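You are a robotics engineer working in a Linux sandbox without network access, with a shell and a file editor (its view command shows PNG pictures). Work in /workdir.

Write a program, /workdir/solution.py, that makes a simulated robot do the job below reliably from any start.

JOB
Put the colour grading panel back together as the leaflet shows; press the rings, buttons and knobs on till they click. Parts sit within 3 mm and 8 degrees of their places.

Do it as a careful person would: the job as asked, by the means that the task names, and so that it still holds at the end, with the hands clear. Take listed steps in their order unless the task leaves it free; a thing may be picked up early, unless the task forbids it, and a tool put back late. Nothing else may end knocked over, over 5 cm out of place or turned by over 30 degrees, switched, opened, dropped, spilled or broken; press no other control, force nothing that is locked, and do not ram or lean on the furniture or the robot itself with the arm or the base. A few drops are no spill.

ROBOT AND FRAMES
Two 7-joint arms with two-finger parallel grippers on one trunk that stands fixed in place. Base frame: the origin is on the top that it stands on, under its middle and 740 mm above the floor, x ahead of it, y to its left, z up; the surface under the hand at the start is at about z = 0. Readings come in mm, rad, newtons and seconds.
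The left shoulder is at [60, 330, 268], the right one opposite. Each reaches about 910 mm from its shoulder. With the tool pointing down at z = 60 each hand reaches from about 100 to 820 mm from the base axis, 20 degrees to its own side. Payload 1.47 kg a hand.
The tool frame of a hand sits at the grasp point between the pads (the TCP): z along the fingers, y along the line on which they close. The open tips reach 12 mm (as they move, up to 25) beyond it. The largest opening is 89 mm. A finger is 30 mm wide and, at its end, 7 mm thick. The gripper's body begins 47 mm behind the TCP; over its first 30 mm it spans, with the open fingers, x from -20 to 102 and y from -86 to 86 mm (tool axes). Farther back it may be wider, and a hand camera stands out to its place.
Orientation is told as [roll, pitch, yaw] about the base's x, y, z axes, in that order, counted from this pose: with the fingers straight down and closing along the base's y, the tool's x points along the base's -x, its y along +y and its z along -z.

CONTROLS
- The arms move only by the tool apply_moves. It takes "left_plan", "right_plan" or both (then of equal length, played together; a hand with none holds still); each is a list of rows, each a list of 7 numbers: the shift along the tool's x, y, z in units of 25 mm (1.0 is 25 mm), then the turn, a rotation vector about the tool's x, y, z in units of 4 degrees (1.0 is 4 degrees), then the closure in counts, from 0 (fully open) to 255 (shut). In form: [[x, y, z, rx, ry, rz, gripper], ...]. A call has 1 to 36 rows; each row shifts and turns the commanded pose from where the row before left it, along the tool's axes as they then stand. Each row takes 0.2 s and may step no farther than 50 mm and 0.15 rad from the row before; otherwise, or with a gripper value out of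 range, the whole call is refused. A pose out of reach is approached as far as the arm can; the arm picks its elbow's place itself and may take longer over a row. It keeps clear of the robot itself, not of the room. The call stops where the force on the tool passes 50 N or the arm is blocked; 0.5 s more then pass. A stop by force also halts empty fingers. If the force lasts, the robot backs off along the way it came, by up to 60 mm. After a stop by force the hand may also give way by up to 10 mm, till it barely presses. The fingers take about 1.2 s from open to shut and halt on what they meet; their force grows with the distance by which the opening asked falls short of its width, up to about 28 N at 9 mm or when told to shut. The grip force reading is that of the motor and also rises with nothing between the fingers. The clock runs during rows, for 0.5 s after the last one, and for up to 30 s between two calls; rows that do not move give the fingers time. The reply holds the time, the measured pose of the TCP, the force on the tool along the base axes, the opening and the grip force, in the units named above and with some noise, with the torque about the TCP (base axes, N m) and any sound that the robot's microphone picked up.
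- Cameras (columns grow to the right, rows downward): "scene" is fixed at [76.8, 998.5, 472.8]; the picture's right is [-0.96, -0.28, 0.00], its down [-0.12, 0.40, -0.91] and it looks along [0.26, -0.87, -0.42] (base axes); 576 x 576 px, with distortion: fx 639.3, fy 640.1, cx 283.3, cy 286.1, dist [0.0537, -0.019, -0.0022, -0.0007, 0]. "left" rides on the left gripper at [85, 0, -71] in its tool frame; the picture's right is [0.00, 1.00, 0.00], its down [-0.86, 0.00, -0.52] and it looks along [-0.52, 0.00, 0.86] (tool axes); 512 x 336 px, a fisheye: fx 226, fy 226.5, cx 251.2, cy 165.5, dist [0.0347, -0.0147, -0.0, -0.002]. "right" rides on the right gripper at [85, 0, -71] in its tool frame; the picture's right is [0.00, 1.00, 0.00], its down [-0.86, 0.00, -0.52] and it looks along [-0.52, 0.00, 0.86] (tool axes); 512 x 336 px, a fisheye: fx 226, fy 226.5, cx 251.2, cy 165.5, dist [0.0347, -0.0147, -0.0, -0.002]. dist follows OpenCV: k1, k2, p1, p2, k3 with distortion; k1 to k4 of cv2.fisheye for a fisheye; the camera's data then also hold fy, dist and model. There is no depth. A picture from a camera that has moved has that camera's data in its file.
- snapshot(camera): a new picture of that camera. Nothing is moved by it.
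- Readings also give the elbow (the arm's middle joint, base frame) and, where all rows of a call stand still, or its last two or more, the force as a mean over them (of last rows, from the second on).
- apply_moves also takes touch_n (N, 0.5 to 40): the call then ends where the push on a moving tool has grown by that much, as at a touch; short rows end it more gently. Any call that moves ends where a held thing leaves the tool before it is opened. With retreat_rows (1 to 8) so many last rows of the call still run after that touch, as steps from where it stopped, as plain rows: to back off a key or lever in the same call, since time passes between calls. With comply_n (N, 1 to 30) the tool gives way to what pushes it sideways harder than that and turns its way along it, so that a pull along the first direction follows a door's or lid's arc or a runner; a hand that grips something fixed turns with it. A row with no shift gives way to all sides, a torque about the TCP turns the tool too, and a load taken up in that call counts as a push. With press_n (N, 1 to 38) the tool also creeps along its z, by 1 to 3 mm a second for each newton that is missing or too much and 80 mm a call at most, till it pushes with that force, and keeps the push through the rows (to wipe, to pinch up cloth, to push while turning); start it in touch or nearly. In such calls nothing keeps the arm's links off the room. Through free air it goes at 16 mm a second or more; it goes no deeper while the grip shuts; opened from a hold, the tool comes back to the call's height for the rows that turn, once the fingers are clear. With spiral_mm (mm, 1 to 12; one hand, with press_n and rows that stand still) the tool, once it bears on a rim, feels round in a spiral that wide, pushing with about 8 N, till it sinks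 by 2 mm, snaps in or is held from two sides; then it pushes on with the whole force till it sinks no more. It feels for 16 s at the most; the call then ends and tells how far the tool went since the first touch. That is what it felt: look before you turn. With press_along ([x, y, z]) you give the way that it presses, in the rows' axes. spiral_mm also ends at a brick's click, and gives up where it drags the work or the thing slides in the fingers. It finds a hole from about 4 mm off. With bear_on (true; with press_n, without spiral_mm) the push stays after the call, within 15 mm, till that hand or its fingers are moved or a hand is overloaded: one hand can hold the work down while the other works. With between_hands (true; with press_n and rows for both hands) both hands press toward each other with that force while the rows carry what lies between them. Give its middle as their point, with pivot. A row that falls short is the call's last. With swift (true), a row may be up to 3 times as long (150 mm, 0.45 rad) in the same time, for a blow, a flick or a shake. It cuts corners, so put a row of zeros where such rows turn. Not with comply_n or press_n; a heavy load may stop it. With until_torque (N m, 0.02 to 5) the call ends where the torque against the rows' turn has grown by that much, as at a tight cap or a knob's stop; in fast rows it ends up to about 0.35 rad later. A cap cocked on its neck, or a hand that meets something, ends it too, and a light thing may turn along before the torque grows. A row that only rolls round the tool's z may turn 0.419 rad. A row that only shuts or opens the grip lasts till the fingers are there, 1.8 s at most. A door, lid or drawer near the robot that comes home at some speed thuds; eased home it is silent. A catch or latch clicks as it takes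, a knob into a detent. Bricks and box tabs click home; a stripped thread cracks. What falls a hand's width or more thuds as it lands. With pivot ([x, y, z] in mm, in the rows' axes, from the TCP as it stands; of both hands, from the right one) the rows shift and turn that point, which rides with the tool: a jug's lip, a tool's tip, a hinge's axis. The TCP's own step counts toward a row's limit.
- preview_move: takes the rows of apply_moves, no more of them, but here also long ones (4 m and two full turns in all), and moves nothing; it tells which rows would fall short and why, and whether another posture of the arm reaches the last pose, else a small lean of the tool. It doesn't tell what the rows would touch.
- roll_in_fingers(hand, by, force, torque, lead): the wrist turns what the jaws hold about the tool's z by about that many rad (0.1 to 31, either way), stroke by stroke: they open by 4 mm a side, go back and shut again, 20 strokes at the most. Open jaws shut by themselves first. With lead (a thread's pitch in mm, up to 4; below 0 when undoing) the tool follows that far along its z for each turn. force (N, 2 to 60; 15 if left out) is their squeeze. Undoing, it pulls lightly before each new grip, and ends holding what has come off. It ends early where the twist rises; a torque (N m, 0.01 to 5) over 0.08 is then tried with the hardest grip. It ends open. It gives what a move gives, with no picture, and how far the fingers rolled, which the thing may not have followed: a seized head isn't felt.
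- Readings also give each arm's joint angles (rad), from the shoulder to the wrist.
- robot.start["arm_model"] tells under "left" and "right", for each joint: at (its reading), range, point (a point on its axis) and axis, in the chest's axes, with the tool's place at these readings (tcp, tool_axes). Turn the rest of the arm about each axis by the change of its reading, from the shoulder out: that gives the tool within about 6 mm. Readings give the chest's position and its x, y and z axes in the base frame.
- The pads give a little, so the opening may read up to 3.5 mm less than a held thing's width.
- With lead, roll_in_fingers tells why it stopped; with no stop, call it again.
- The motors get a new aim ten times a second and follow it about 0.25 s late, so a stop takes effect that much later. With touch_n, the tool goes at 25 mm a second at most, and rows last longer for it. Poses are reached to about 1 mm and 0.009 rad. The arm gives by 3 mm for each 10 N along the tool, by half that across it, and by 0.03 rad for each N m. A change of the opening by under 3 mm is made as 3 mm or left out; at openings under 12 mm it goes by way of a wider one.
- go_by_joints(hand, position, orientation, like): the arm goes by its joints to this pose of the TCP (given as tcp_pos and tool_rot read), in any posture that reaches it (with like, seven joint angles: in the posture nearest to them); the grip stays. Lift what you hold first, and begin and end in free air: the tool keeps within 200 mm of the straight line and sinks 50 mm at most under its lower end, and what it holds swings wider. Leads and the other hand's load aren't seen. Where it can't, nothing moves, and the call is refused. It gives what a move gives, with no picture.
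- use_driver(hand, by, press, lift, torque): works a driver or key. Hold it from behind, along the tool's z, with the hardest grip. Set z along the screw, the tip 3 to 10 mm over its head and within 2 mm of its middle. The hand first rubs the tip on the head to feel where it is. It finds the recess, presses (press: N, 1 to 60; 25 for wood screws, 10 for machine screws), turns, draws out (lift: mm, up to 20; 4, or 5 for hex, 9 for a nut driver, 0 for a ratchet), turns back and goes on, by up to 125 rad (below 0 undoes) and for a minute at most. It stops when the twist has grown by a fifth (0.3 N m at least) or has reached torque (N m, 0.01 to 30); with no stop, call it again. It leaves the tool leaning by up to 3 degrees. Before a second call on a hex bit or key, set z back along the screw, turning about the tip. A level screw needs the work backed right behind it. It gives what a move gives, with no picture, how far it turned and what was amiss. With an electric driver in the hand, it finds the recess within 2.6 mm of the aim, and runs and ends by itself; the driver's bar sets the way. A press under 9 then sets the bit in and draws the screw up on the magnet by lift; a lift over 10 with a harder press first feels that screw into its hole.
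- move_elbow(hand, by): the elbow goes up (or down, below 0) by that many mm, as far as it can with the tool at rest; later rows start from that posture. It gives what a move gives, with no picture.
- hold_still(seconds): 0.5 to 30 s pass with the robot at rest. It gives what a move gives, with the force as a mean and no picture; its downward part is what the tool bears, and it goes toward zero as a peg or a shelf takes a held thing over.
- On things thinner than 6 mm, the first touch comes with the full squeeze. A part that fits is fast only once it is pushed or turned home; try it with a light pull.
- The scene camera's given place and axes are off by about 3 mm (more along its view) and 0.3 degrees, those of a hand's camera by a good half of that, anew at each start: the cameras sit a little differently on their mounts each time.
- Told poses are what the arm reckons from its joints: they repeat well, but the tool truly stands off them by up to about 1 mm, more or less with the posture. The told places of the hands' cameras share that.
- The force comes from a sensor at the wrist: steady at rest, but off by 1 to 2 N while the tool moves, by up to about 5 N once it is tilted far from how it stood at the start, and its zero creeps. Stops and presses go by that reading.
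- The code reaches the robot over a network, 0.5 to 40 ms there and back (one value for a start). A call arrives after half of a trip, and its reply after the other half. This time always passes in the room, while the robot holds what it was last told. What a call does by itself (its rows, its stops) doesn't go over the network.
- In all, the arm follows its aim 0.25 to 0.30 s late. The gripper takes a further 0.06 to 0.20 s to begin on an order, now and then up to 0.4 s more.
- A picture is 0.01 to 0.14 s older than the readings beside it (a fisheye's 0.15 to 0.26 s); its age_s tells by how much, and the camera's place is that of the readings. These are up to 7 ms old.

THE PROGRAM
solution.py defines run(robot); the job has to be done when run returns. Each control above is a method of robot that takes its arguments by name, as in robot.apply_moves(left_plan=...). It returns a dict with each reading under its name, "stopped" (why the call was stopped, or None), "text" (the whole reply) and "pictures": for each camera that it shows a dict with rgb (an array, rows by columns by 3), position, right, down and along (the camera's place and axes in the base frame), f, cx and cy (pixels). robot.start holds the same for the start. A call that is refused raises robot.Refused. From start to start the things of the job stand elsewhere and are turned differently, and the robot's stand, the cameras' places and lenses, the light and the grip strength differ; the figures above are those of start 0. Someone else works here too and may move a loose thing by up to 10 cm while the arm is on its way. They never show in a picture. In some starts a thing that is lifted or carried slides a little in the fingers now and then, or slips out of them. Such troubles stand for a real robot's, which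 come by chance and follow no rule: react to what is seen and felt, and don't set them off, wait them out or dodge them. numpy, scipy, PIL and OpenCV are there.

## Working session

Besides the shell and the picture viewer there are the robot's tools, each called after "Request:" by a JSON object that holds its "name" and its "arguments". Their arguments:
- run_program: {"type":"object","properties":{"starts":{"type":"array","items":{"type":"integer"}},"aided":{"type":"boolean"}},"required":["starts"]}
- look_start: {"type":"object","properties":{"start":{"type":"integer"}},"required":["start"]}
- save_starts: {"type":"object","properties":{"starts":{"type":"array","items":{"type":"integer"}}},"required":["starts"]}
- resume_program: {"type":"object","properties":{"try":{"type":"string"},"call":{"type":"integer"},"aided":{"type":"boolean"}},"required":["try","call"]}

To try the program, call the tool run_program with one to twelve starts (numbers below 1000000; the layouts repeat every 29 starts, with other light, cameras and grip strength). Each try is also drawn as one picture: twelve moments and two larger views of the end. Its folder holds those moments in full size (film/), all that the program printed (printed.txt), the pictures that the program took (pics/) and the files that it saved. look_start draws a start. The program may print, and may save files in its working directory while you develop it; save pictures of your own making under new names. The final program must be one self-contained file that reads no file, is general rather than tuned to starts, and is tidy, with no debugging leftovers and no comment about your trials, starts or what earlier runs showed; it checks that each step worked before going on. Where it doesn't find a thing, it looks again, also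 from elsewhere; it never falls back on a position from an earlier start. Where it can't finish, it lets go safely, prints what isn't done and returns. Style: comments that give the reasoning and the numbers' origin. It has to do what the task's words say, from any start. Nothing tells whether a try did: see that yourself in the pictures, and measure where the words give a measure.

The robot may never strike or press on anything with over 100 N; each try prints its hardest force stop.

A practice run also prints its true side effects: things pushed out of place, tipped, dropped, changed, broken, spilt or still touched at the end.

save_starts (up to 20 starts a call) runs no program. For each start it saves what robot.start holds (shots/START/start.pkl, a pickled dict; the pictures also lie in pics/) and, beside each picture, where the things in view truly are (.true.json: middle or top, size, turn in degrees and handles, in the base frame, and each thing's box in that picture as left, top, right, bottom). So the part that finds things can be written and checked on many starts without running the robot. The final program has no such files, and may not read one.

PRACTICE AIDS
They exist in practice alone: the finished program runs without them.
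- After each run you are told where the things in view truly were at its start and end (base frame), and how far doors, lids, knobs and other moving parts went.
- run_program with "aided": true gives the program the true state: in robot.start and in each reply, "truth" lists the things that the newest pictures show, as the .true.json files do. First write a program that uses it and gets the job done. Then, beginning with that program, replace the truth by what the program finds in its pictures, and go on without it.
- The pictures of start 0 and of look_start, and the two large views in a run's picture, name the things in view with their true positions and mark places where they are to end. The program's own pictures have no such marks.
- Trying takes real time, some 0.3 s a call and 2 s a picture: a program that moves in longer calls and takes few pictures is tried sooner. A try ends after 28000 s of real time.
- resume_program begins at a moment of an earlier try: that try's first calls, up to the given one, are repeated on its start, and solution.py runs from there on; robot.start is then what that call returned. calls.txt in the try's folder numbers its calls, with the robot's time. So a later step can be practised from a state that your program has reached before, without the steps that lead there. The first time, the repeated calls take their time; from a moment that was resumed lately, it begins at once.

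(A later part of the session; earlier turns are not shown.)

```bash
cd /workdir && sed -n 1330,1790p solution.py
```

```text
            self.aim = Pose(goal.point + miss / 2, goal.axes @ turn(spin / 2))
        return norm(miss) < 4 and norm(spin) < 0.05

    def move(self, poses, exact=True):
        """Through free air. The still row at the end lets the arm and the camera catch up."""
        # A part that slips out keeps its speed, and a ball rolls on: 75 mm/s for it, 140 for others.
        stride = 45 if not self.held else 15 if self.held.kind == "ball" else 28
        rows = self.rows(poses, stride) + self.still()
        for first in range(0, len(rows), 36):
            stopped = self.play(rows[first:first + 36])["stopped"]
            if stopped and not self.held and "left the tool" in stopped:
                # Empty fingers have only come off what they touched.
                return self.move(poses[np.argmin([norm(p.point - self.pose.point) for p in poses]):], exact)
            if stopped:
                raise Trouble(f"the {self.name} hand was stopped: {stopped}")
        if not self.arrive(poses[-1]) and exact:
            raise Trouble(f"the {self.name} hand fell short of its goal")

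    def feel(self, goal, newtons=4.5, stride=4.0):
        """Creeps to the goal; True if it touched something or fell short. The force reading is off by
        up to 2 N while the tool moves, so a touch counts from twice that."""
        stride = max(stride, norm(goal.point - self.aim.point) / 35)
        reply = self.play(self.rows([goal], stride) or self.still(), touch_n=newtons)
        return bool(reply["stopped"]) or not self.arrive(goal)

    def work_in(self, newtons):
        """Feels round in a spiral for the way in and pushes the held part down."""
        self.play(self.still(2), press_n=newtons, spiral_mm=4)

    def press(self, newtons):
        """Pushes down until this force is reached. Arm and fingers give by 0.3 to 0.6 mm a newton
        and a stop comes 0.25 s late, so at 1 mm a row the force overshoots by 4 N at the most.
        The last row takes the load off at once."""
        rows = [[0.0, 0.0, mm / 25, 0.0, 0.0, 0.0, self.closure] for mm in [1] * int(0.6 * newtons + 6) + [-8]]
        self.play(rows, touch_n=newtons, retreat_rows=1)

    def want_opening(self, mm):
        """The fingers go there with the next move. A count closes them by 0.352 mm."""
        if not self.held:
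            self.closure = int(np.clip(round((89.3 - mm) / 0.352), 0, 255))

    def set_opening(self, mm):
        aim = self.aim
        self.want_opening(mm)
        self.play(self.still())
        self.arrive(aim)

    def look(self):
        picture = self.robot.snapshot(camera=self.name)["pictures"][self.name]
        return View(picture, self.pose.point, self.pose.axes, self.opening, self.camera)


# ---------------------------------------------------------------- planning
HOVER = 45.0      # how far before a grasp the hand stops to look
# The tool can pitch 62 degrees with its camera on the high side before its cable box meets the
# mat, and 25 the other way before the camera does.
PITCHES = np.radians([-25.0, 62.0])


@dataclass
class Seat:
    kind: str
    colour: str
    uv: tuple
    filled: bool = False
    clicked: bool = False      # its part was heard to click home
    hopeless: bool = False     # the whole table was searched for its part, in vain
    set_downs: int = 0         # how often its part was set down to be taken anew

    def part(self, panel):
        """The part as it sits here, clicked home."""
        return Part(self.kind, self.colour, at_height(panel.place(self.uv), SEATED[self.kind]), panel.axes())


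class Room(Ground):
    """The ground and all that stands on it."""

    def __init__(self, mat, panel, leaflet, seats):
        super().__init__(mat, panel, leaflet)
        self.seats = seats
        self.loose = []        # parts, and spots that may be parts
        self.stands = []       # where the balls' low brass stands are, or may be

    def seated(self):
        return [seat.part(self.panel) for seat in self.seats if seat.filled]

    def empty_seats(self, kind, colour):
        return [seat for seat in self.seats if (seat.kind, seat.colour) == (kind, colour) and not seat.filled]

    def cover(self, on_panel):
        return super().cover(on_panel) + [hull_points(part) for part in self.seated() if on_panel]

    def legible(self, pose):
        """How many labels the hand's camera sees from this pose: those between the fingers and the
        picture's top edge that no seated part hides."""
        outline = box_points([-1, -1], [1, 1], (0.4, 2)) * (LABELS[:, None, 2:] + 2.5)
        points = self.panel.place(LABELS[:, None, :2] + outline)
        x, y, _ = np.moveaxis((points - pose.point) @ pose.axes, -1, 0)
        clear = (x > 10) & (x < 105) & (np.abs(y) < 120)
        rays = pose.place(CAMERA) - points
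        for part, height in itertools.product(self.seated(), (6, 12, 17)):
            clear &= part.distance(points + rays * height / rays[..., 2:]) > 0.5
        return clear.all(1).sum()

    def posts(self):
        """Upright cylinders (place, radius, top): the arms' feet, the trunk, and the bare seats."""
        posts = [(base, *shape) for base in BASES.values() for shape in ((65, 16), (54, 330))]
        posts += [(np.zeros(2), 54, 600), (np.array([55.0, 0]), 42, 115)]
        posts += [(point[:2], 17, MAT_TOP + 5) for point in self.stands]
        return posts + [(self.panel.place(seat.uv)[:2], *POSTS[seat.kind]) for seat in self.seats if seat.kind in POSTS]

    def clearance(self, points, without=None):
        """The least distance from these points to anything, less how far its place may be off."""
        gaps = [points[:, 2], self.mat.distance(points) - 0.5, self.panel.distance(points) - 1,
                -self.leaflet.inside(points) - 3]
        low, high = points.min(0) - 60, points.max(0) + 60
        for place, radius, top in self.posts():
            if (low[:2] - radius < place).all() and (place < high[:2] + radius).all() and low[2] < top:
                gaps.append(beyond(np.stack([norm(points[:, :2] - place) - radius, points[:, 2] - top], -1)) - 1)
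        near = [part for part in self.loose + self.seated() if ((low < part.middle) & (part.middle < high)).all()]
        gaps += [part.distance(points) - 2 for part in near if part is not without and not part.doubtful]
        return np.min(gaps)

    def round_the_bumps(self, hand, poses):
        """This way, bent sideways. A ball that slips out over a flat top stays near; one that falls on
        another ball or on a collar is shot off, perhaps off the table."""
        bumps = np.array([part.middle for part in self.loose if part.kind == "ball"]
                         + list(self.panel.place(SEATS["ball"])))[:, :2]
        aside = unit(np.cross(UP, poses[-1].point - poses[0].point))
        bow = np.sin(np.pi * np.arange(1, len(poses) + 1) / len(poses))

        def bent(mm):
            return [pose.shifted(aside * mm * share) for pose, share in zip(poses, bow)]

        def risk(mm):
            if mm and any(strain is None or strain > 4 for strain in map(hand.strain, bent(mm))):
                return np.inf
            return abs(mm) / 130 + sum(np.exp(-(norm(bumps - pose.point[:2]) / 45) ** 4).sum() for pose in bent(mm))

        return bent(min(range(-100, 101, 20), key=risk))

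    def let_down(self, poses, shape):
        """This way, let down to 12 mm over whatever is below: how far a ball rolls off an edge grows
        with the height that it falls from. It still clears a ring that is put in its way."""
        def drop(pose):
            points, mm = pose.place(shape), 0
            while points[:, 2].min() - mm > MAT_TOP + 20 and self.clearance(points - UP * (mm + 4)) > 12:
                mm += 4
            return mm

        drops = [drop(pose) for pose in poses]
        return [pose.shifted(-UP * min(drops[max(i - 1, 0):i + 2])) for i, pose in enumerate(poses)]

    def route(self, hand, goal, opening):
        """A way from where the hand is: straight up, across at the lowest height that clears
        everything by 15 mm, and straight down. None if there is no such way."""
        shape = np.vstack([gripper_points(round(w)) for w in (opening, hand.opening)]
                          + ([hull_points(hand.held)] if hand.held else []))
        start, rolls = hand.aim, hand.held and hand.held.kind == "ball"
        across = hand.sweep(start, goal)
        if len(across) == 1 and norm((goal.point - start.point)[:2]) < 5:
            return across
        for floor in range(70, 270, 15):
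            ends = [pose.shifted(UP * max(floor - pose.place(shape)[:, 2].min(), 0)) for pose in (start, goal)]
            across = self.round_the_bumps(hand, hand.sweep(*ends, 14)) if rolls else hand.sweep(*ends)
            # Where an end itself is tight, as beside an arm's base, rising doesn't help.
            wanted = min([15] + [self.clearance(pose.shifted(UP * 60).place(shape)) - 4 for pose in ends])
            if all(self.clearance(pose.place(shape)) > wanted for pose in [ends[0]] + across):
                way = self.let_down([ends[0]] + across, shape) if rolls else [ends[0]] + across
                return way + [goal]
        return None


def cheapest(options, surcharge):
    """Yields the options, given as (cost, item), by rising cost. surcharge(item) adds to a cost, or
    rules the item out with None; it is slow, so it is asked only for those that come up."""
    heap = [(cost, i, False) for i, (cost, _) in enumerate(options)]
    heapq.heapify(heap)
    while heap:
        cost, i, final = heapq.heappop(heap)
        if final:
            yield options[i][1]
        elif (extra := surcharge(options[i][1])) is not None:
            heapq.heappush(heap, (cost + extra, i, True))


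def tightness(gap, caution=1):
    """The cost of passing this close to something."""
    return None if gap < 0.5 else 9 * caution * np.exp(-gap / (1.5 * caution))


def viewpoints(hand, room, target, offset, height):
    """Poses from which the camera sees the target from about offset beside straight above it."""
    outward = at_height(unit(target[:2] - hand.base), 0.0)
    yaw_now = yaw_and_lean(hand.aim.axes)[0]
    options = []
    for shift, turned, lean in itertools.product((0, -40, 25, 50, 80, 120, 160), range(12), (0, 0.25)):
        axes = attitude(yaw_now + turned * np.pi / 6, np.cross(UP, outward) * lean)
        pose = Pose(at_height(target + offset + outward * shift - axes @ CAMERA, height + 50 * lean), axes)
        # The camera sees from straight down to 52 degrees toward the fingers, which stand in
        # the way at the sides from 28 degrees on.
        x, y, z = (target - pose.place(CAMERA)) @ axes
        ahead, aside = np.degrees(np.arctan2([-x, abs(y)], z))
        strain = hand.strain(pose)
        if strain is not None and -1 < ahead < 50 and aside < (42 if ahead < 22 else 10):
            options.append((strain + abs(shift) / 25 + 0.7 * hand.turning(pose) + 2 * lean, pose))
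    return cheapest(options, lambda pose: tightness(room.clearance(pose.place(gripper_points(OPEN))) - 6))


@dataclass
class Grasp:
    pose: Pose
    width: float       # of the part, between the pads
    opening: float     # of the fingers on the way in
    direct: bool       # the part then sits in the fingers as it has to for its seat


def pinches(part, hand):
    """The ways to pinch a part: the closing direction, the width, where the pads bear (points from
    the part's middle, all in the base frame), and whether they meet it askew, on its edges."""
    wide, high = SIZE[part.kind]
    x, y, z = part.axes.T
    spread = np.array(list(itertools.product(np.linspace(-0.8, 0.8, 5), repeat=2)))
    if part.kind == "button":
        faces = [(x, y * wide, z * high), (y, x * wide, z * high), (z, x * wide, y * wide)]
    else:
        faces = [(z, x * wide * 0.8, y * wide * 0.8)] if part.kind == "knob" else []
        # A round part is borne along a line, a ball at a point; the pad has to reach 2.5 mm past them.
        first = unit(np.cross(z, UP)) if abs(z[2]) < 0.999 else level(yaw_and_lean(hand.aim.axes)[0] + np.pi / 2)
        for angle in np.arange(12) * np.pi / 12:
            across = turn(z * angle) @ first
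            faces.append((across, np.cross(z, across) * 3, z * (3 if part.kind == "ball" else high)))
    faces = [face for face in faces if abs(face[0][2]) < 0.55]
    # Beside an arm's base the hand may not get square to any face. The pads hold edges too.
    edges = [(across, np.cross(UP, across) * high, UP * high) for across in map(level, np.arange(12) * np.pi / 12)
             if wide < 20 and all(abs(across @ face[0]) < 0.99 for face in faces)]
    return [(across * sign, 2 * reach_along(part.kind, part.axes, across), spread @ sides, i >= len(faces))
            for i, (across, *sides) in enumerate(faces + edges) for sign in (1, -1)]


def setting_down(held):
    """How to pitch the tool to set a held part down as near upright as may be. Returns the pitch,
    the angle by which the part then has to tip over by itself, and how many more grasps it needs
    before it stands upright."""
    top = held.axes[:, 2]
    if held.kind == "ball":
        return 0.0, 0.0, 0
    if abs(top[1]) > 0.7:
        # Held by its top and bottom, it stays on its side; a button has to come down on a face.
        side = held.axes[:, 0]
        return (wrap(4 * np.arctan2(side[0], -side[2])) / 4 * (held.kind == "button")).clip(*PITCHES), 0.0, 1
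    upright = np.arctan2(top[0], -top[2])
    # Upright, a part falls back from up to 50 degrees; on its side, a button from 32 and a ring from 12.
    sideways = 0.1 if held.kind == "ring" else 0.42
    for wanted, most, more in [(upright, 0.62, 0)] + [(wrap(upright + s * np.pi / 2), sideways, 1) for s in (-1, 1)]:
        pitch = np.clip(wanted, *PITCHES)
        if abs(wanted - pitch) < most:
            return pitch, abs(wanted - pitch), more
    return 0.0, 0.0, 3


def pitched(yaw, pitch):
    return attitude(yaw) @ turn([0, pitch, 0])


def lowest(points, axes):
    """How far below the TCP the lowest of these points (tool frame) is."""
    return -(points @ axes[2]).min()


def grasps(hand, room, part, reaches_seat, set_downs, failed):
    """The ways for this hand to take a part, the best first. failed holds grasps not to repeat."""
    options = []
    # The price of each further grasp. Two set-downs turn any part upright; after more, an awkward
    # grasp that gets on is better than going round in circles.
    detour = 12 + 4 * max(set_downs - 2, 0)
    standing = part.tilt() < 0.02
    for across, width, bearing, askew in pinches(part, hand):
        down = unit(-UP + across * across[2])
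        for pitch in np.radians([0, -10, 10, -20, 20, -27, 30, 40, 50, 60]):
            along = turn(across * pitch) @ down
            axes = np.column_stack([np.cross(across, along), across, along])
            centred = Pose(part.middle - along * tip_reach(width), axes)
            strain = hand.strain(centred)
            if strain is None:
                continue
            held = centred.holds(part)
            down_pitch, tipping, more = setting_down(held)
            down_axes = pitched(0, down_pitch)
            cost = (strain + 0.5 * hand.turning(centred) + 3 * np.arccos(min(-along[2], 1)) + 7 * askew
                    + 6 * sum(np.trace(axes.T @ grasp.pose.axes) > 2.9 for grasp in failed))
            on_pad = bearing @ axes
            # depth: how far the tips reach past the part's middle. shift: of that middle, across the pads.
            for depth, shift in itertools.product((-2.0, 0.5, GRIP_DEPTH[part.kind], 5.0, 7.0),
                                                  (0, -5, 5, -9, 9, -11.5, 11.5)):
                share = np.mean((np.abs(on_pad[:, 0] + shift) < 14) & (on_pad[:, 2] < depth - 0.5))
                if share < (0.99 if part.kind == "ball" else 0.4):
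                    continue
                direct = (reaches_seat and depth == GRIP_DEPTH[part.kind] and abs(shift) < 6
                          and (part.kind == "ball" or (standing and pitch == 0 and not askew)))
                price = cost + 3 * (1 - share) + abs(shift) / 9
                if not direct:
                    # The fall that is left when the pads' corners are down at the mat.
                    fall = lowest(np.array([[x - shift, 0, depth] for x in (-15, 15)]), down_axes) + 1.5
                    fall -= reach_along(part.kind, held.axes, down_axes[2])
                    price += detour * (1 + more) + 5 * tipping + 0.7 * max(fall, 0) + abs(down_pitch)
                pose = centred.shifted(along * depth - axes[:, 0] * shift)
                options += [(price + extra, Grasp(pose, width, width + gap, direct))
                            for gap, extra in ((13, 0), (7, 2))]

    def surcharge(grasp):
        # The tips swing forward as they close.
        shape = np.vstack([gripper_points(round(w)) for w in (grasp.opening, grasp.width)])
        return tightness(min(room.clearance(grasp.pose.place(shape), part),
                             room.clearance(grasp.pose.back(HOVER).place(shape), part)), 1 + len(failed))

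    return cheapest(options, surcharge)


def free_spots(hand, room, taker, goal):
    """Poses in which the hand sets what it holds down on the mat, with room all round and within easy
    reach of taker, on the way to goal. The best come first."""
    pitch, _, more = setting_down(hand.held)
    shape = np.vstack([gripper_points(round(hand.opening + gap)) for gap in (0, 14)])
    size = SIZE[hand.held.kind][0]
    options = []
    for uv in box_points(size + 25 - MAT_HALF, MAT_HALF - size - 25, 22):
        spot = room.mat.place(uv)
        free = min([room.panel.outside(spot)] + [norm((p.middle - spot)[:2]) - SIZE[p.kind][0] for p in room.loose]
                   + [norm((point - spot)[:2]) - 5 for point in room.stands]) - size
        if free < 22 or not all(240 < h.radius(spot) < 640 for h in (hand, taker)):
            continue
        cost = max(55 - free, 0) / 8 + (norm(spot - hand.pose.point) + norm(spot - goal)) / 300
        for yaw in np.arange(12) * np.pi / 6:
            axes = pitched(yaw, pitch)
            height = max(lowest(hull_points(hand.held), axes), lowest(shape, axes) + 1.5)
            pose = Pose(at_height(spot - axes @ hand.held.middle, MAT_TOP + height), axes)
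            strain = hand.strain(pose)
            if strain is not None and more == 1:
                # Left on its side, it has to be taken next with the camera at its top's end.
                strain += taker.twist_strain(Pose(spot, attitude(heading(-axes @ hand.held.axes[:, 2]))))
            if strain is not None:
                options.append((cost + strain + 0.7 * hand.turning(pose), pose))
    return cheapest(options, lambda pose: tightness(room.clearance(pose.shifted(UP * 6).place(shape))))


def seatings(hand, room, seat):
    """Poses in which the held part is home on its seat, the best first: those with the camera over
    the panel's labels."""
    goal = seat.part(room.panel)
    middle = hand.held.middle if hand.held else UP * 20
    yaw_now = yaw_and_lean(hand.aim.axes)[0]
    yaws = room.panel.yaw + np.arange(4) * np.pi / 2 if seat.kind == "button" else yaw_now + np.arange(18) * np.pi / 9
    options = []
    for axes in map(attitude, yaws):
        pose = Pose(goal.middle - axes @ middle, axes)
        strain = hand.strain(pose)
        if strain is not None:
            options.append((strain + 0.5 * hand.turning(pose) + 12 / (1 + room.legible(pose.shifted(UP * 28))), pose))
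    return cheapest(options, lambda pose: tightness(-room.leaflet.inside(pose.place(BODY)).max() - 6))


# ---------------------------------------------------------------- the job
SHAPES = {"ball": "ball", "ring": "ring", "button": "small", "knob": "small"}
# Where the TCP stands for the survey, 200 mm up with the camera ahead of it: each view takes in
# about 300 by 400 mm well, and they overlap.
SURVEY = {"left": [(235, 480), (455, 480), (455, 240), (235, 240)],
          "right": [(235, -240), (235, -480), (455, -480), (455, -240), (455, 0), (235, 0)]}


class Job:
    def __init__(self, robot):
        self.robot = robot
        self.left, self.right = self.hands = Hand(robot, "left"), Hand(robot, "right")
        self.seats = [Seat(kind, colour, uv) for kind in KIT for colour, uv in zip(KIT[kind], SEATS[kind])]
        self.room = None
        self.blanks = []       # spots that turned out to be no part

    # ------------------------------------------------------------ getting about
    def other(self, hand):
        return self.left if hand is self.right else self.right

    def park(self, hand):
        """Out to its own side and up, where it is in nobody's way."""
        if hand.parked:
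            return
        rest, upright = hand.facing_out(260, 520, 260), hand.facing_out(440, 600, 300)
        raised = hand.aim.shifted(UP * max(200 - hand.aim.point[2], 0))
        hand.want_opening(OPEN)
        hand.move([raised] + hand.sweep(raised, rest), exact=False)
        askew = norm(hand.pose.point - rest.point) > 20 or max(np.abs(hand.joints[2:5:2])) > 0.3
        if askew and not hand.unwind(rest):
            # The shoulder has flipped over. It can turn back only where the upper arm stands upright.
            hand.move(hand.sweep(hand.aim, upright), exact=False)
            hand.unwind(upright)
            hand.move(hand.sweep(hand.aim, rest), exact=False)
        hand.parked = True

    def go(self, hand, options, opening=None, stages=lambda pose: [pose]):
        """Moves to the first of the options that the arm can reach, and returns it. stages(option)
        gives the pose to go to now, and those that have to be in reach after it."""
        self.park(self.other(hand))
        if hand.wound_up():
            self.park(hand)
        opening = (lambda option: hand.opening) if opening is None else opening
        barred = []
        for option in options:
            goal, *later = stages(option)
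            if any(norm(goal.point - pose.point) < 20 and np.trace(goal.axes.T @ pose.axes) > 2.99 for pose in barred):
                continue
            route = self.room.route(hand, goal, opening(option))
            if route and hand.can_follow(route + later):
                hand.want_opening(opening(option))
                hand.move(route)
                return option
            barred.append(goal)
            if len(barred) == 50:
                break
        raise NoWay(hand)

    def view_of(self, hand, target, offset=np.zeros(3), height=95.0):
        self.go(hand, viewpoints(hand, self.room, target, offset, height), lambda pose: OPEN)
        return hand.look()

    # ------------------------------------------------------------ the survey
    def sweep_table(self, hand, places, height=200.0):
        self.park(self.other(hand))
        hand.want_opening(OPEN)
        views = []
        for place in places:
            raised = hand.aim.shifted(UP * max(height - hand.aim.point[2], 0))
            hand.move([raised] + hand.sweep(raised, Pose(at_height(place, height), attitude(np.pi))), exact=False)
            views.append(hand.look())
        return views

    def calibrate(self, hand, survey):
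        """Fits the hand's camera mount to the panel's labels, seen with the hand turned both ways."""
        middle, views = self.room.panel.place((0, 0)), []
        for twist in (1.2, -1.2):
            poses = [Pose(at_height(middle - axes[:, 0] * 40, 130.0), axes) for axes in
                     (attitude(hand.outward(Pose(middle, DOWN)) + twist * share) for share in (1, 0.6, 0.2))]
            self.go(hand, poses)
            views.append(hand.look())
        panel, agreed = settle_panel(self.room.panel, views + survey, (4, 2), camera=hand.camera)
        if agreed < 8:
            raise Trouble("the panel's labels don't agree with its place")
        self.room.panel = panel

    def read_plan(self):
        """Takes the colour of each seat from the leaflet's picture "from above"."""
        leaflet = self.room.leaflet
        for (back, height), hand in itertools.product(((90, 150.0), (130, 120.0)), (self.right, self.left)):
            with contextlib.suppress(Trouble):
                views = [self.view_of(hand, target, -level(leaflet.yaw) * back, height)
                         for target in leaflet.place(leaflet.PLAN + [(45, 0), (-45, 0)])]
                if plan := read_leaflet(views, find_leaflet(views, self.room.mat) or leaflet):
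                    for seat, colour in zip(self.seats, itertools.chain(*plan.values())):
                        seat.colour = colour
                    return
        raise Trouble("the leaflet's colours can't be made out")
```

```bash
cd /workdir && sed -n 1790,2270p solution.py
```

```text
    def survey(self, height):
        """Finds the mat, the panel, the leaflet and the parts, and tunes both cameras."""
        views = {hand: self.sweep_table(hand, SURVEY[hand.name], height) for hand in self.hands}
        for hand in self.hands:
            hand.camera.balance(views[hand])
        every = views[self.left] + views[self.right]
        mat, panel = find_mat(every), find_panel(every)
        leaflet = mat and find_leaflet(every, mat)
        if not (leaflet and panel):
            raise Trouble("the mat, the panel or the leaflet is not to be found")
        self.room = Room(mat, panel, leaflet, self.seats)
        self.calibrate(self.right, views[self.right])
        self.read_plan()
        self.calibrate(self.left, views[self.left])
        self.room.mat = fit_mat_edges(mat, every, 8)
        self.note_parts(every)
        # A ball may lie on its stand; a stand without its ball shows as a round spot that is no part.
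        self.room.stands = [part.middle for part in self.room.loose if part.kind == "ball" and
                            self.room.mat.outside(part.middle) < -20] + find_stands(every, self.room)

    def note_parts(self, views, on_panel=False):
        """Replaces what is known of the loose parts by what these views show, where they show it well."""
        room = self.room
        spots = round_spots(views, room, False)
        if on_panel:
            # Round a ball, a ring shows by its brightness better than by its outline.
            spots += [(0.5, "ring", seat.part(room.panel).middle) for seat in room.empty_seats("ring", "silver")
                      if self.shows(seat, views)] + round_spots(views, room, True)
        found = find_parts(spots, views, room)
        if on_panel and sum(part.kind == "ring" for part in found) < len(room.empty_seats("ring", "silver")):
            found = find_parts(spots + spots_by_panel(room.panel), views, room)
        sunk = self.balls_in_wells(views) if on_panel else []
        found = sunk + [part for part in found if not any(overlap(part, ball) for ball in sunk) and (
            part.promise > 0.6 or all(norm((part.middle - blank)[:2]) > 10 for blank in self.blanks))]
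        kept = [old for old in room.loose
                if not any(view.steepness(old.middle) > 0.85 for view in best_views(views, old.middle, 1))
                and not any(overlap(old, part) and part.promise > min(old.promise, 0.6) for part in found)]
        room.loose = kept + [part for part in found if not any(overlap(old, part) for old in kept)]

    def balls_in_wells(self, views):
        """Balls that have fallen into a well. Their outline is hidden there, so their colour has to
        tell; white, which is told by brightness alone, is tried last."""
        wells = sorted((s for s in self.seats if s.kind == "ball" and not s.filled), key=lambda s: s.colour not in HUES)
        balls = []
        for well in wells:
            shown = (seat for seat in (Seat("ball", s.colour, well.uv) for s in wells) if self.shows(seat, views))
            if seat := next(shown, None):
                balls.append(seat.part(self.room.panel))
                balls[-1].promise = 1.5
        return balls

    # ------------------------------------------------------------ finding a part again
    def look_over(self, point):
        hand = min(self.hands, key=lambda hand: hand.radius(point))
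        with contextlib.suppress(Trouble):
            self.note_parts([self.view_of(hand, at_height(point, MAT_TOP), height=150.0)], on_panel=True)

    def accounted_for(self, seat):
        """Whether a clear enough loose part is known for every empty seat like this one."""
        known = sum((part.kind, part.colour) == (seat.kind, seat.colour) and part.promise > 0.47
                    for part in self.room.loose)
        return known >= len(self.room.empty_seats(seat.kind, seat.colour))

    def hunt(self, seat, place):
        """Looks for a part where it went missing, then all round: it may be 100 mm off, or have rolled."""
        for offset in [np.zeros(3)] + [level(a) * 110 for a in np.arange(4) * np.pi / 2]:
            self.look_over(place + offset)
            if self.accounted_for(seat):
                return

    def searches(self, seat):
        """Ever wider searches of the whole table; yields after each."""
        hands = self.hands if SIZE[seat.kind][0] > 20 else self.hands[::-1]
        for hand in hands:
            self.note_parts(self.sweep_table(hand, SURVEY[hand.name]), on_panel=True)
            yield True
        self.blanks.clear()
        for hand, x, y in itertools.product(hands, (130, 330, 530, -10), (90, 270, 450, 630)):
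            self.look_over(np.array([x, y * hand.side, 0.0]))
            yield True

    def candidates(self, seat):
        """The loose things that may be this seat's part, the likeliest first."""
        def rating(part):
            if (part.kind, part.colour) == (seat.kind, seat.colour):
                # One that has dropped onto the panel is in the way of the others.
                in_the_way = part.promise > 0.6 and self.room.panel.outside(part.middle) < 0
                return part.promise + 0.3 * part.examined + in_the_way
            pale = part.colour in ("white", "silver")
            alike = (seat.kind, seat.colour) in kinds_for(SHAPES[part.kind], "pale" if pale else part.colour)
            return 0.5 * min(part.promise, 0.7) - 0.3 * part.share if alike and not part.examined else -1

        return sorted((part for part in self.room.loose if rating(part) > 0), key=rating, reverse=True)

    # ------------------------------------------------------------ picking
    def replace(self, old, new):
        self.room.loose = [part for part in self.room.loose if part is not old and not (new and overlap(part, new))]
        if new:
            new.promise, new.examined = max(old.promise, 0.45 + new.share), True
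            self.room.loose.append(new)
        return new

    def give_up_on(self, part):
        self.blanks.append(part.middle)
        self.replace(part, None)

    def side_offset(self, hand, part, count):
        """From where to take the next look at a part: at a lying one along its axis, first from the
        end that the mat's rim leaves free; at others from changing sides."""
        toward = at_height(unit(part.axes[:2, 2]), 0.0) if 0.2 < part.tilt() < 2.9 else level(count * 2.1)
        toward = toward * (-1) ** (count - 1)
        if abs(part.axes[2, 2]) >= 0.6:
            return toward * 70

        def openness(way):
            free = self.room.height(part.middle + 20 * way) < part.middle[2] - 4
            return (free * min(abs(self.room.mat.outside(part.middle + 20 * way)), 9)
                    + min(hand.radius(part.middle + 130 * way), 300) / 50)

        return max((toward, -toward), key=openness) * 130 * (-1) ** (count - 1)

    def examine(self, hand, part):
        """Looks at a part from close by until its kind and pose are clear. None if it isn't there."""
        room, views, fit, offset = self.room, [], None, np.zeros(3)
        for count in range(1, 5):
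            guess = fit if fit and fit.share > 0.1 else part
            views.append(self.view_of(hand, guess.middle, offset))
            fit = identify(SHAPES[part.kind], guess.middle, 9 if count > 1 else 12, views, room)
            if fit is None or fit.share < least_share(fit, room) - 0.08 * (count == 1):
                fit = None
                break
            # One view will do for a part that stands clearly upright on the mat or the table.
            plain = fit.share > 0.2 and fit.tilt() < 0.02 and fit.lead > 5 and room.panel.outside(fit.middle) > 0
            if turn_top_out(fit) and (plain or count > 2 or (count == 2 and fit.share > 0.1)):
                break
            offset = self.side_offset(hand, fit, count)
        if fit is None or any(overlap(fit, seated) for seated in room.seated() if seated.kind == fit.kind):
            self.give_up_on(part)
            if part.promise > 0.55:
                raise Missing(part, part.middle, "is no longer where it was")
            return None
        self.replace(part, fit)
        # What was only seen from afar beside it may be nothing, and must then not bar a grasp.
        for other in room.loose:
            near = best_views(views, other.middle, 2)
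            if near and not other.examined and norm(other.middle - fit.middle) < 60:
                again = identify(SHAPES[other.kind], other.middle, 6, near, room)
                other.doubtful = again is None or again.share < least_share(again, room) or overlap(again, fit)
        return fit

    def reaches(self, hand, seat):
        return 215 < hand.radius(self.room.panel.place(seat.uv)) < 680

    def hand_for(self, part, seat, shunned):
        """The hand that takes a part: if it can, one that also reaches the seat. shunned is the hand
        that last found no way."""
        def cost(hand):
            reach = hand.radius(part.middle)
            awkward = (reach > 640 or self.other(hand).radius(part.middle) < 230
                       or (part.middle[0] < 150 and part.middle[1] * hand.side < 0))
            return (reach + 60 * hand.parked + 1000 * (not self.reaches(hand, seat)) + 2000 * awkward
                    + 4000 * (hand is shunned) + 8000 * (reach > 730))

        return min(self.hands, key=cost)

    def pick(self, hand, part, seat, failed):
        """Takes the examined part and lifts it. Returns the grasp."""
        def choices():
            return grasps(hand, self.room, part, self.reaches(hand, seat), seat.set_downs, failed)

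        for _ in range(4):
            grasp = self.go(hand, choices(), lambda g: g.opening, lambda g: [g.pose.back(HOVER), g.pose])
            # The way here may have left the elbow elsewhere than its preview had it.
            if not hand.can_follow([grasp.pose]):
                continue
            # From here the part is seen closest, and a last time before the fingers come down on it.
            view = hand.look()
            now = fit_part(part.kind, part.colour, part.middle, 6, [view], self.room)
            # In the gripper's shadow a pale part hardly shows; an empty spot gives less than -0.1.
            if now.share < min(part.share - 0.3, -0.08):
                self.replace(part, None)
                raise Missing(part, part.middle, "is no longer where it was")
            # One view tells only what is across its line of sight.
            joint = fit_part(part.kind, part.colour, part.middle, 4, [view] + part.views, self.room)
            if norm(np.cross(now.middle - joint.middle, unit(view.eye - part.middle))) < 2.5 or now.share < 0.15:
                now = joint
                turn_top_out(now)
                same = not differ(part.kind, (part.middle, part.axes), (now.middle, now.axes))
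            elif (middle := perch(part, now)) is not None:
                now.middle, now.axes, same = middle, part.axes, True
            else:
                self.replace(part, now)
                raise Trouble(f"the {part.colour} {part.kind} has moved")
            shift, part = now.middle - part.middle, self.replace(part, now)
            if same:
                break
        else:
            raise Trouble(f"no grasp of the {part.colour} {part.kind} bears a second look")
        goal = grasp.pose.shifted(shift)
        failed.append(grasp)
        if norm(shift) > 1:
            hand.move([goal.back(HOVER - 10)])
        short = hand.feel(goal) * norm(hand.pose.point - goal.point)
        if short > 6:
            raise Trouble("the fingers didn't get down beside the part")
        if short > 1.5:
            # The pads are beside the part all the same, and can take it to a better place.
            hand.move([hand.aim.back(0.5)], exact=False)
        hand.set_opening(0)
        if hand.opening < 4:
            self.give_up_on(part)
            raise Missing(part, part.middle, "wasn't between the fingers")
        if not 2 * SIZE[part.kind][1] - 3 < hand.opening < grasp.width + 3:
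            raise Trouble(f"the fingers closed to {hand.opening:.1f} mm, not on the {part.kind}")
        grasp.direct &= short < 1.5 and hand.opening > grasp.width - 3
        failed.pop()
        # The fingers centre the part and square it up.
        held = hand.aim.holds(part)
        held.middle[1] = 0.0
        if held.kind != "ball":
            closing = held.axes[1]
            if held.kind == "button" or abs(closing[2]) > 0.7:
                borne = np.eye(3)[np.abs(closing).argmax()] * np.sign(closing)
            else:
                borne = unit(closing * [1, 1, 0])
            held.axes = turn(swing(held.axes @ borne, np.array([0, 1.0, 0]))) @ held.axes
        hand.held = held
        self.room.loose.remove(part)
        lifted = hand.aim.back(8).shifted(UP * 12)
        if self.room.panel.outside(part.middle) > 0:
            hand.move([lifted], exact=False)
        elif hand.feel(lifted, 6, 2):
            self.room.loose.append(self.let_go(hand))
            raise Trouble(f"the {part.colour} {part.kind} is fast on the panel")
        return grasp

    def pick_from_well(self, hand, ball):
        """The collar keeps the tips 10 mm above a sunk ball's middle, where it is 39 mm wide and
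        slopes by 27 degrees: the rubber pads still hold it there."""
        well = Seat("ball", ball.colour, self.room.panel.local(ball.middle))
        pose = self.go(hand, seatings(hand, self.room, well), lambda pose: 54,
                       lambda pose: [pose.shifted(UP * 50), pose])
        self.sight_panel(hand, hand.look())
        ball = well.part(self.room.panel)
        hand.feel(Pose(at_height(ball.middle, POSTS["ring"][1] + 1.5 + tip_reach(39)), pose.axes))
        hand.set_opening(0)
        if hand.opening < 30:
            raise Missing(ball, ball.middle, "wasn't between the fingers")
        hand.held = hand.aim.holds(ball)
        hand.move([hand.aim.shifted(UP * 35)], exact=False)

    def let_go(self, hand, gap=12):
        """Opens the fingers a little and lifts them clear. Returns the part as it was held."""
        part, hand.held = hand.pose.carries(hand.held), None
        hand.set_opening(hand.opening + gap)
        hand.move([hand.aim.shifted(UP * 28)], exact=False)
        return part

    def set_down(self, hand, seat):
        """Sets the held part down on a free spot of the mat, upright if it can, to take it anew."""
        taker = hand if self.reaches(hand, seat) else self.other(hand)
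        spots = free_spots(hand, self.room, taker, self.room.panel.place(seat.uv))
        pose = self.go(hand, spots, stages=lambda pose: [pose.shifted(UP * 20), pose])
        # A ring stays standing on its rim only if it is let go in touch.
        hand.feel(pose.shifted(-UP * (3 if hand.held.kind == "ring" else 0.5)), 3.5, 1.5)
        part = self.let_go(hand, 14)
        part.middle[2], part.promise = MAT_TOP + reach_along(part.kind, part.axes, UP), 1.5
        self.room.loose.append(part)
        seat.set_downs += 1

    # ------------------------------------------------------------ seating
    def sight_panel(self, hand, view):
        """Corrects the panel's place by the labels in this view, which also takes out the error
        that the arm has in this posture. False if they don't fit."""
        cover = self.room.seated() + ([hand.pose.carries(hand.held)] if hand.held else [])
        for slacks in ((2.5, 1.5), (10, 2)):
            panel, agreed = settle_panel(self.room.panel, [view], slacks, cover)
            if agreed >= 2:
                self.room.panel = panel
                return True
        return False

    def find_panel_again(self, hand):
        """From straight above its middle, and if it has been moved far, from all round."""
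        middle = self.room.panel.place((0, 20))
        if self.sight_panel(hand, self.view_of(hand, middle, height=120.0)):
            return
        places = [(x, np.clip(middle[1] + y, *sorted((-150 * hand.side, 480 * hand.side))))
                  for x, y in ((270, -100), (440, -100), (440, 100), (270, 100))]
        panel = find_panel(self.sweep_table(hand, places, 170.0))
        if not panel:
            raise Trouble("the panel is not to be found")
        self.room.panel = panel

    def insert(self, hand, seat):
        """Carries the held part to its seat and puts it on. False if it has to be taken anew."""
        kind = seat.kind
        # How far above home the part is when it can first touch; for a ball, when the tips are
        # 1.5 mm over the collar.
        first_touch = (POSTS["ring"][1] + 1.5 + GRIP_DEPTH[kind] if kind == "ball"
                       else POSTS[kind][1] + SIZE[kind][1]) - SEATED[kind]
        for last_try in (False, True):
            pose = self.go(hand, seatings(hand, self.room, seat),
                           stages=lambda pose: [pose.shifted(UP * (first_touch + 18)), pose])
            view = hand.look()
            if self.sight_panel(hand, view) or last_try:
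                break
            self.find_panel_again(hand)
        if has_slid(hand.held, view):
            return False
        axes = pose.axes
        if kind == "button":
            yaw = yaw_and_lean(axes)[0]
            axes = attitude(yaw + wrap(4 * (self.room.panel.yaw - yaw)) / 4)
        home = Pose(seat.part(self.room.panel).middle - axes @ hand.held.middle, axes)

        def above():
            return hand.pose.point[2] - home.point[2]

        hand.move([home.shifted(UP * (first_touch + 16))])
        hand.clicked = False
        if hand.feel(home.shifted(UP * (first_touch if kind == "ball" else -3)), 5, 1.5) and above() > first_touch + 5:
            raise Missing(seat, home.point, "meets something on its seat")
        if not hand.clicked and (kind in ("button", "knob") or (kind == "ring" and above() > 3)):
            # A ring slides in the fingers before it clicks, so it is only worked onto its collar.
            hand.work_in(12 if kind == "ring" else 20)
            if not hand.clicked and above() > first_touch / 2 + 0.7:
                hand.move([hand.aim.shifted(UP * 25)], exact=False)
                return False
        place = hand.pose.carries(hand.held).middle
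        self.let_go(hand)
        seat.clicked = kind != "ball" and (hand.clicked or self.press_home(hand, seat, place))
        seat.filled = self.shows(seat, [hand.look()]) if kind == "ball" else seat.clicked
        if not seat.filled:
            raise Missing(seat, place, "isn't home")
        return True

    def press_home(self, hand, seat, place):
        """Presses on the top of a part that is on its seat but hasn't clicked: on a ring with a
        finger on each side of the ball, else with the fingers shut."""
        opening = 41 if seat.kind == "ring" else 0
        axes = attitude(yaw_and_lean(hand.aim.axes)[0])
        top = Pose(at_height(place, SEATED[seat.kind] + 1.5 + SIZE[seat.kind][1] + tip_reach(opening)), axes)
        hand.move([top.shifted(UP * 16)])
        hand.set_opening(opening)
        hand.clicked = False
        for newtons in (25, 33):
            if not hand.clicked:
                hand.move([top.shifted(UP * 3)])
                hand.press(newtons)
                hand.move([hand.aim.shifted(UP * 15)], exact=False)
        return hand.clicked

    def shows(self, seat, views):
        """Whether the views show this seat's colour where its part's top should be. White and
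        silver have to be clearly brighter than the panel round them."""
        part = seat.part(self.room.panel)
        top = part.middle + UP * SIZE[seat.kind][1] * (0.8 if seat.kind == "ball" else 1)
        radii = {"ball": (4, 9), "ring": (23, 25)}.get(seat.kind, (6, 7))
        for view in best_views(views, top, 2):
            colours = samples_round(top, radii, [view])
            panel = samples_round(self.room.panel.place(np.array(seat.uv) * 0.8), (25, 35), [view])
            if len(colours) < 24 or not len(panel):
                continue
            if seat.colour in HUES:
                if colour_at(top, radii, [view], [seat.colour]) == seat.colour:
                    return True
            elif np.percentile(colours, 35) > 1.35 * np.percentile(panel, 30):
                return True
        return False

    def put_aside(self, hand):
        """The last resort for a held part: straight down onto whatever is below the parked hand."""
        with contextlib.suppress(Trouble):
            self.park(hand)
        height = self.room.height(hand.aim.point)
        hand.move([Pose(at_height(hand.aim.point, height + 75), hand.aim.axes)], exact=False)
        hand.feel(Pose(at_height(hand.aim.point, height + 15), hand.aim.axes), 4, 2)
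        part = self.let_go(hand, 14)
        part.promise = 1.5
        self.room.loose.append(part)

    def recover(self, hand, seat):
        """After a mishap: gets the hand clear, with nothing in it, and into its usual posture."""
        with contextlib.suppress(Trouble):
            if hand.pose.point[2] < 110:
                hand.set_opening(hand.opening + 12 if hand.opening > 4 else 0)
                hand.move([hand.aim.back(25)], exact=False)
        for step in (lambda: self.set_down(hand, seat), lambda: self.park(hand), lambda: self.set_down(hand, seat),
                     lambda: self.put_aside(hand)):
            with contextlib.suppress(Trouble, self.robot.Refused):
                if hand.held:
                    step()
        with contextlib.suppress(Trouble, self.robot.Refused):
            self.park(hand)

    def attempt(self, seat, part, failed, shunned):
        """One try with this loose part; it may end with the part set down for a better grasp."""
        hand = self.hand_for(part, seat, shunned)
        if part.kind == "ball" and part.middle[2] == SEATED["ball"]:
            self.replace(part, None)
            if norm(part.middle - seat.part(self.room.panel).middle) < 20:
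                seat.filled = True
                return
            self.pick_from_well(hand, part)
            if not (self.reaches(hand, seat) and self.insert(hand, seat)):
                self.set_down(hand, seat)
            return
        part = self.examine(hand, part)
        if not part or (part.kind, part.colour) != (seat.kind, seat.colour):
            return
        for other in self.room.empty_seats(seat.kind, seat.colour):
            if norm(part.middle - other.part(self.room.panel).middle) < 4 and part.tilt() < 0.15:
                # It is on a seat already, and may only need the press.
                self.go(hand, seatings(hand, self.room, other), stages=lambda pose: [pose.shifted(UP * 40), pose])
                other.filled = other.clicked = self.press_home(hand, other, part.middle) or other.clicked
                if other.filled:
                    self.replace(part, None)
                    return
        if not (self.pick(hand, part, seat, failed).direct and self.insert(hand, seat)):
            self.set_down(hand, seat)

    def fill(self, seat):
        """Gets this seat's part onto it, whatever it takes on the way."""
        failed, searches, shunned, troubles = [], self.searches(seat), None, 0
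        for _ in range(40):
            try:
                while not self.candidates(seat):
                    seat.hopeless = seat.hopeless or not next(searches, False)
                    if seat.hopeless:
                        return
                self.attempt(seat, self.candidates(seat)[0], failed, shunned)
                shunned = None
            except (Trouble, self.robot.Refused) as trouble:
                print(f"{seat.colour} {seat.kind}: {trouble}")
                troubles += 1
                if isinstance(trouble, NoWay):
                    shunned = trouble.hand
                for hand in self.hands:
                    if not hand.parked:
                        self.recover(hand, seat)
                if any(hand.held for hand in self.hands):
                    raise
                if isinstance(trouble, Missing):
                    self.hunt(seat, trouble.place)
            if seat.filled or troubles > 8:
                return

    def inspect(self):
        """Looks over the panel; a seat that doesn't show its part from straight above counts as empty again."""
        def view(point):
            hand = min(self.hands, key=lambda hand: hand.radius(point) + 200 * hand.parked)
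            view = self.view_of(hand, point, height=130.0)
            self.sight_panel(hand, view)
            return view

        views = [view(self.room.panel.place((u, 10))) for u in (-85, 85)]
        for seat in self.seats:
            locked_in = seat.kind == "ball" and all(s.filled for s in self.seats if s.uv == seat.uv)
            if seat.filled and not locked_in and not self.shows(seat, views):
                seat.filled = self.shows(seat, [view(self.room.panel.place(seat.uv))])

    def assemble(self):
        try:
            self.survey(200.0)
        except (Trouble, self.robot.Refused) as trouble:
            print(f"Looking again from higher up: {trouble}")
            self.survey(240.0)
        for step, kind in enumerate(KIT):
            # A second round takes up what has failed or come off before the next step begins.
            for _ in range(2):
                for seat in self.to_do(list(KIT)[:step + 1]):
                    self.fill(seat)
                with contextlib.suppress(Trouble):
                    self.inspect()
                if not any(self.to_do([kind])):
                    break

    def to_do(self, kinds):
        """Yields the empty seats of these kinds. Each kind begins at the end far from where its parts lie,
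```

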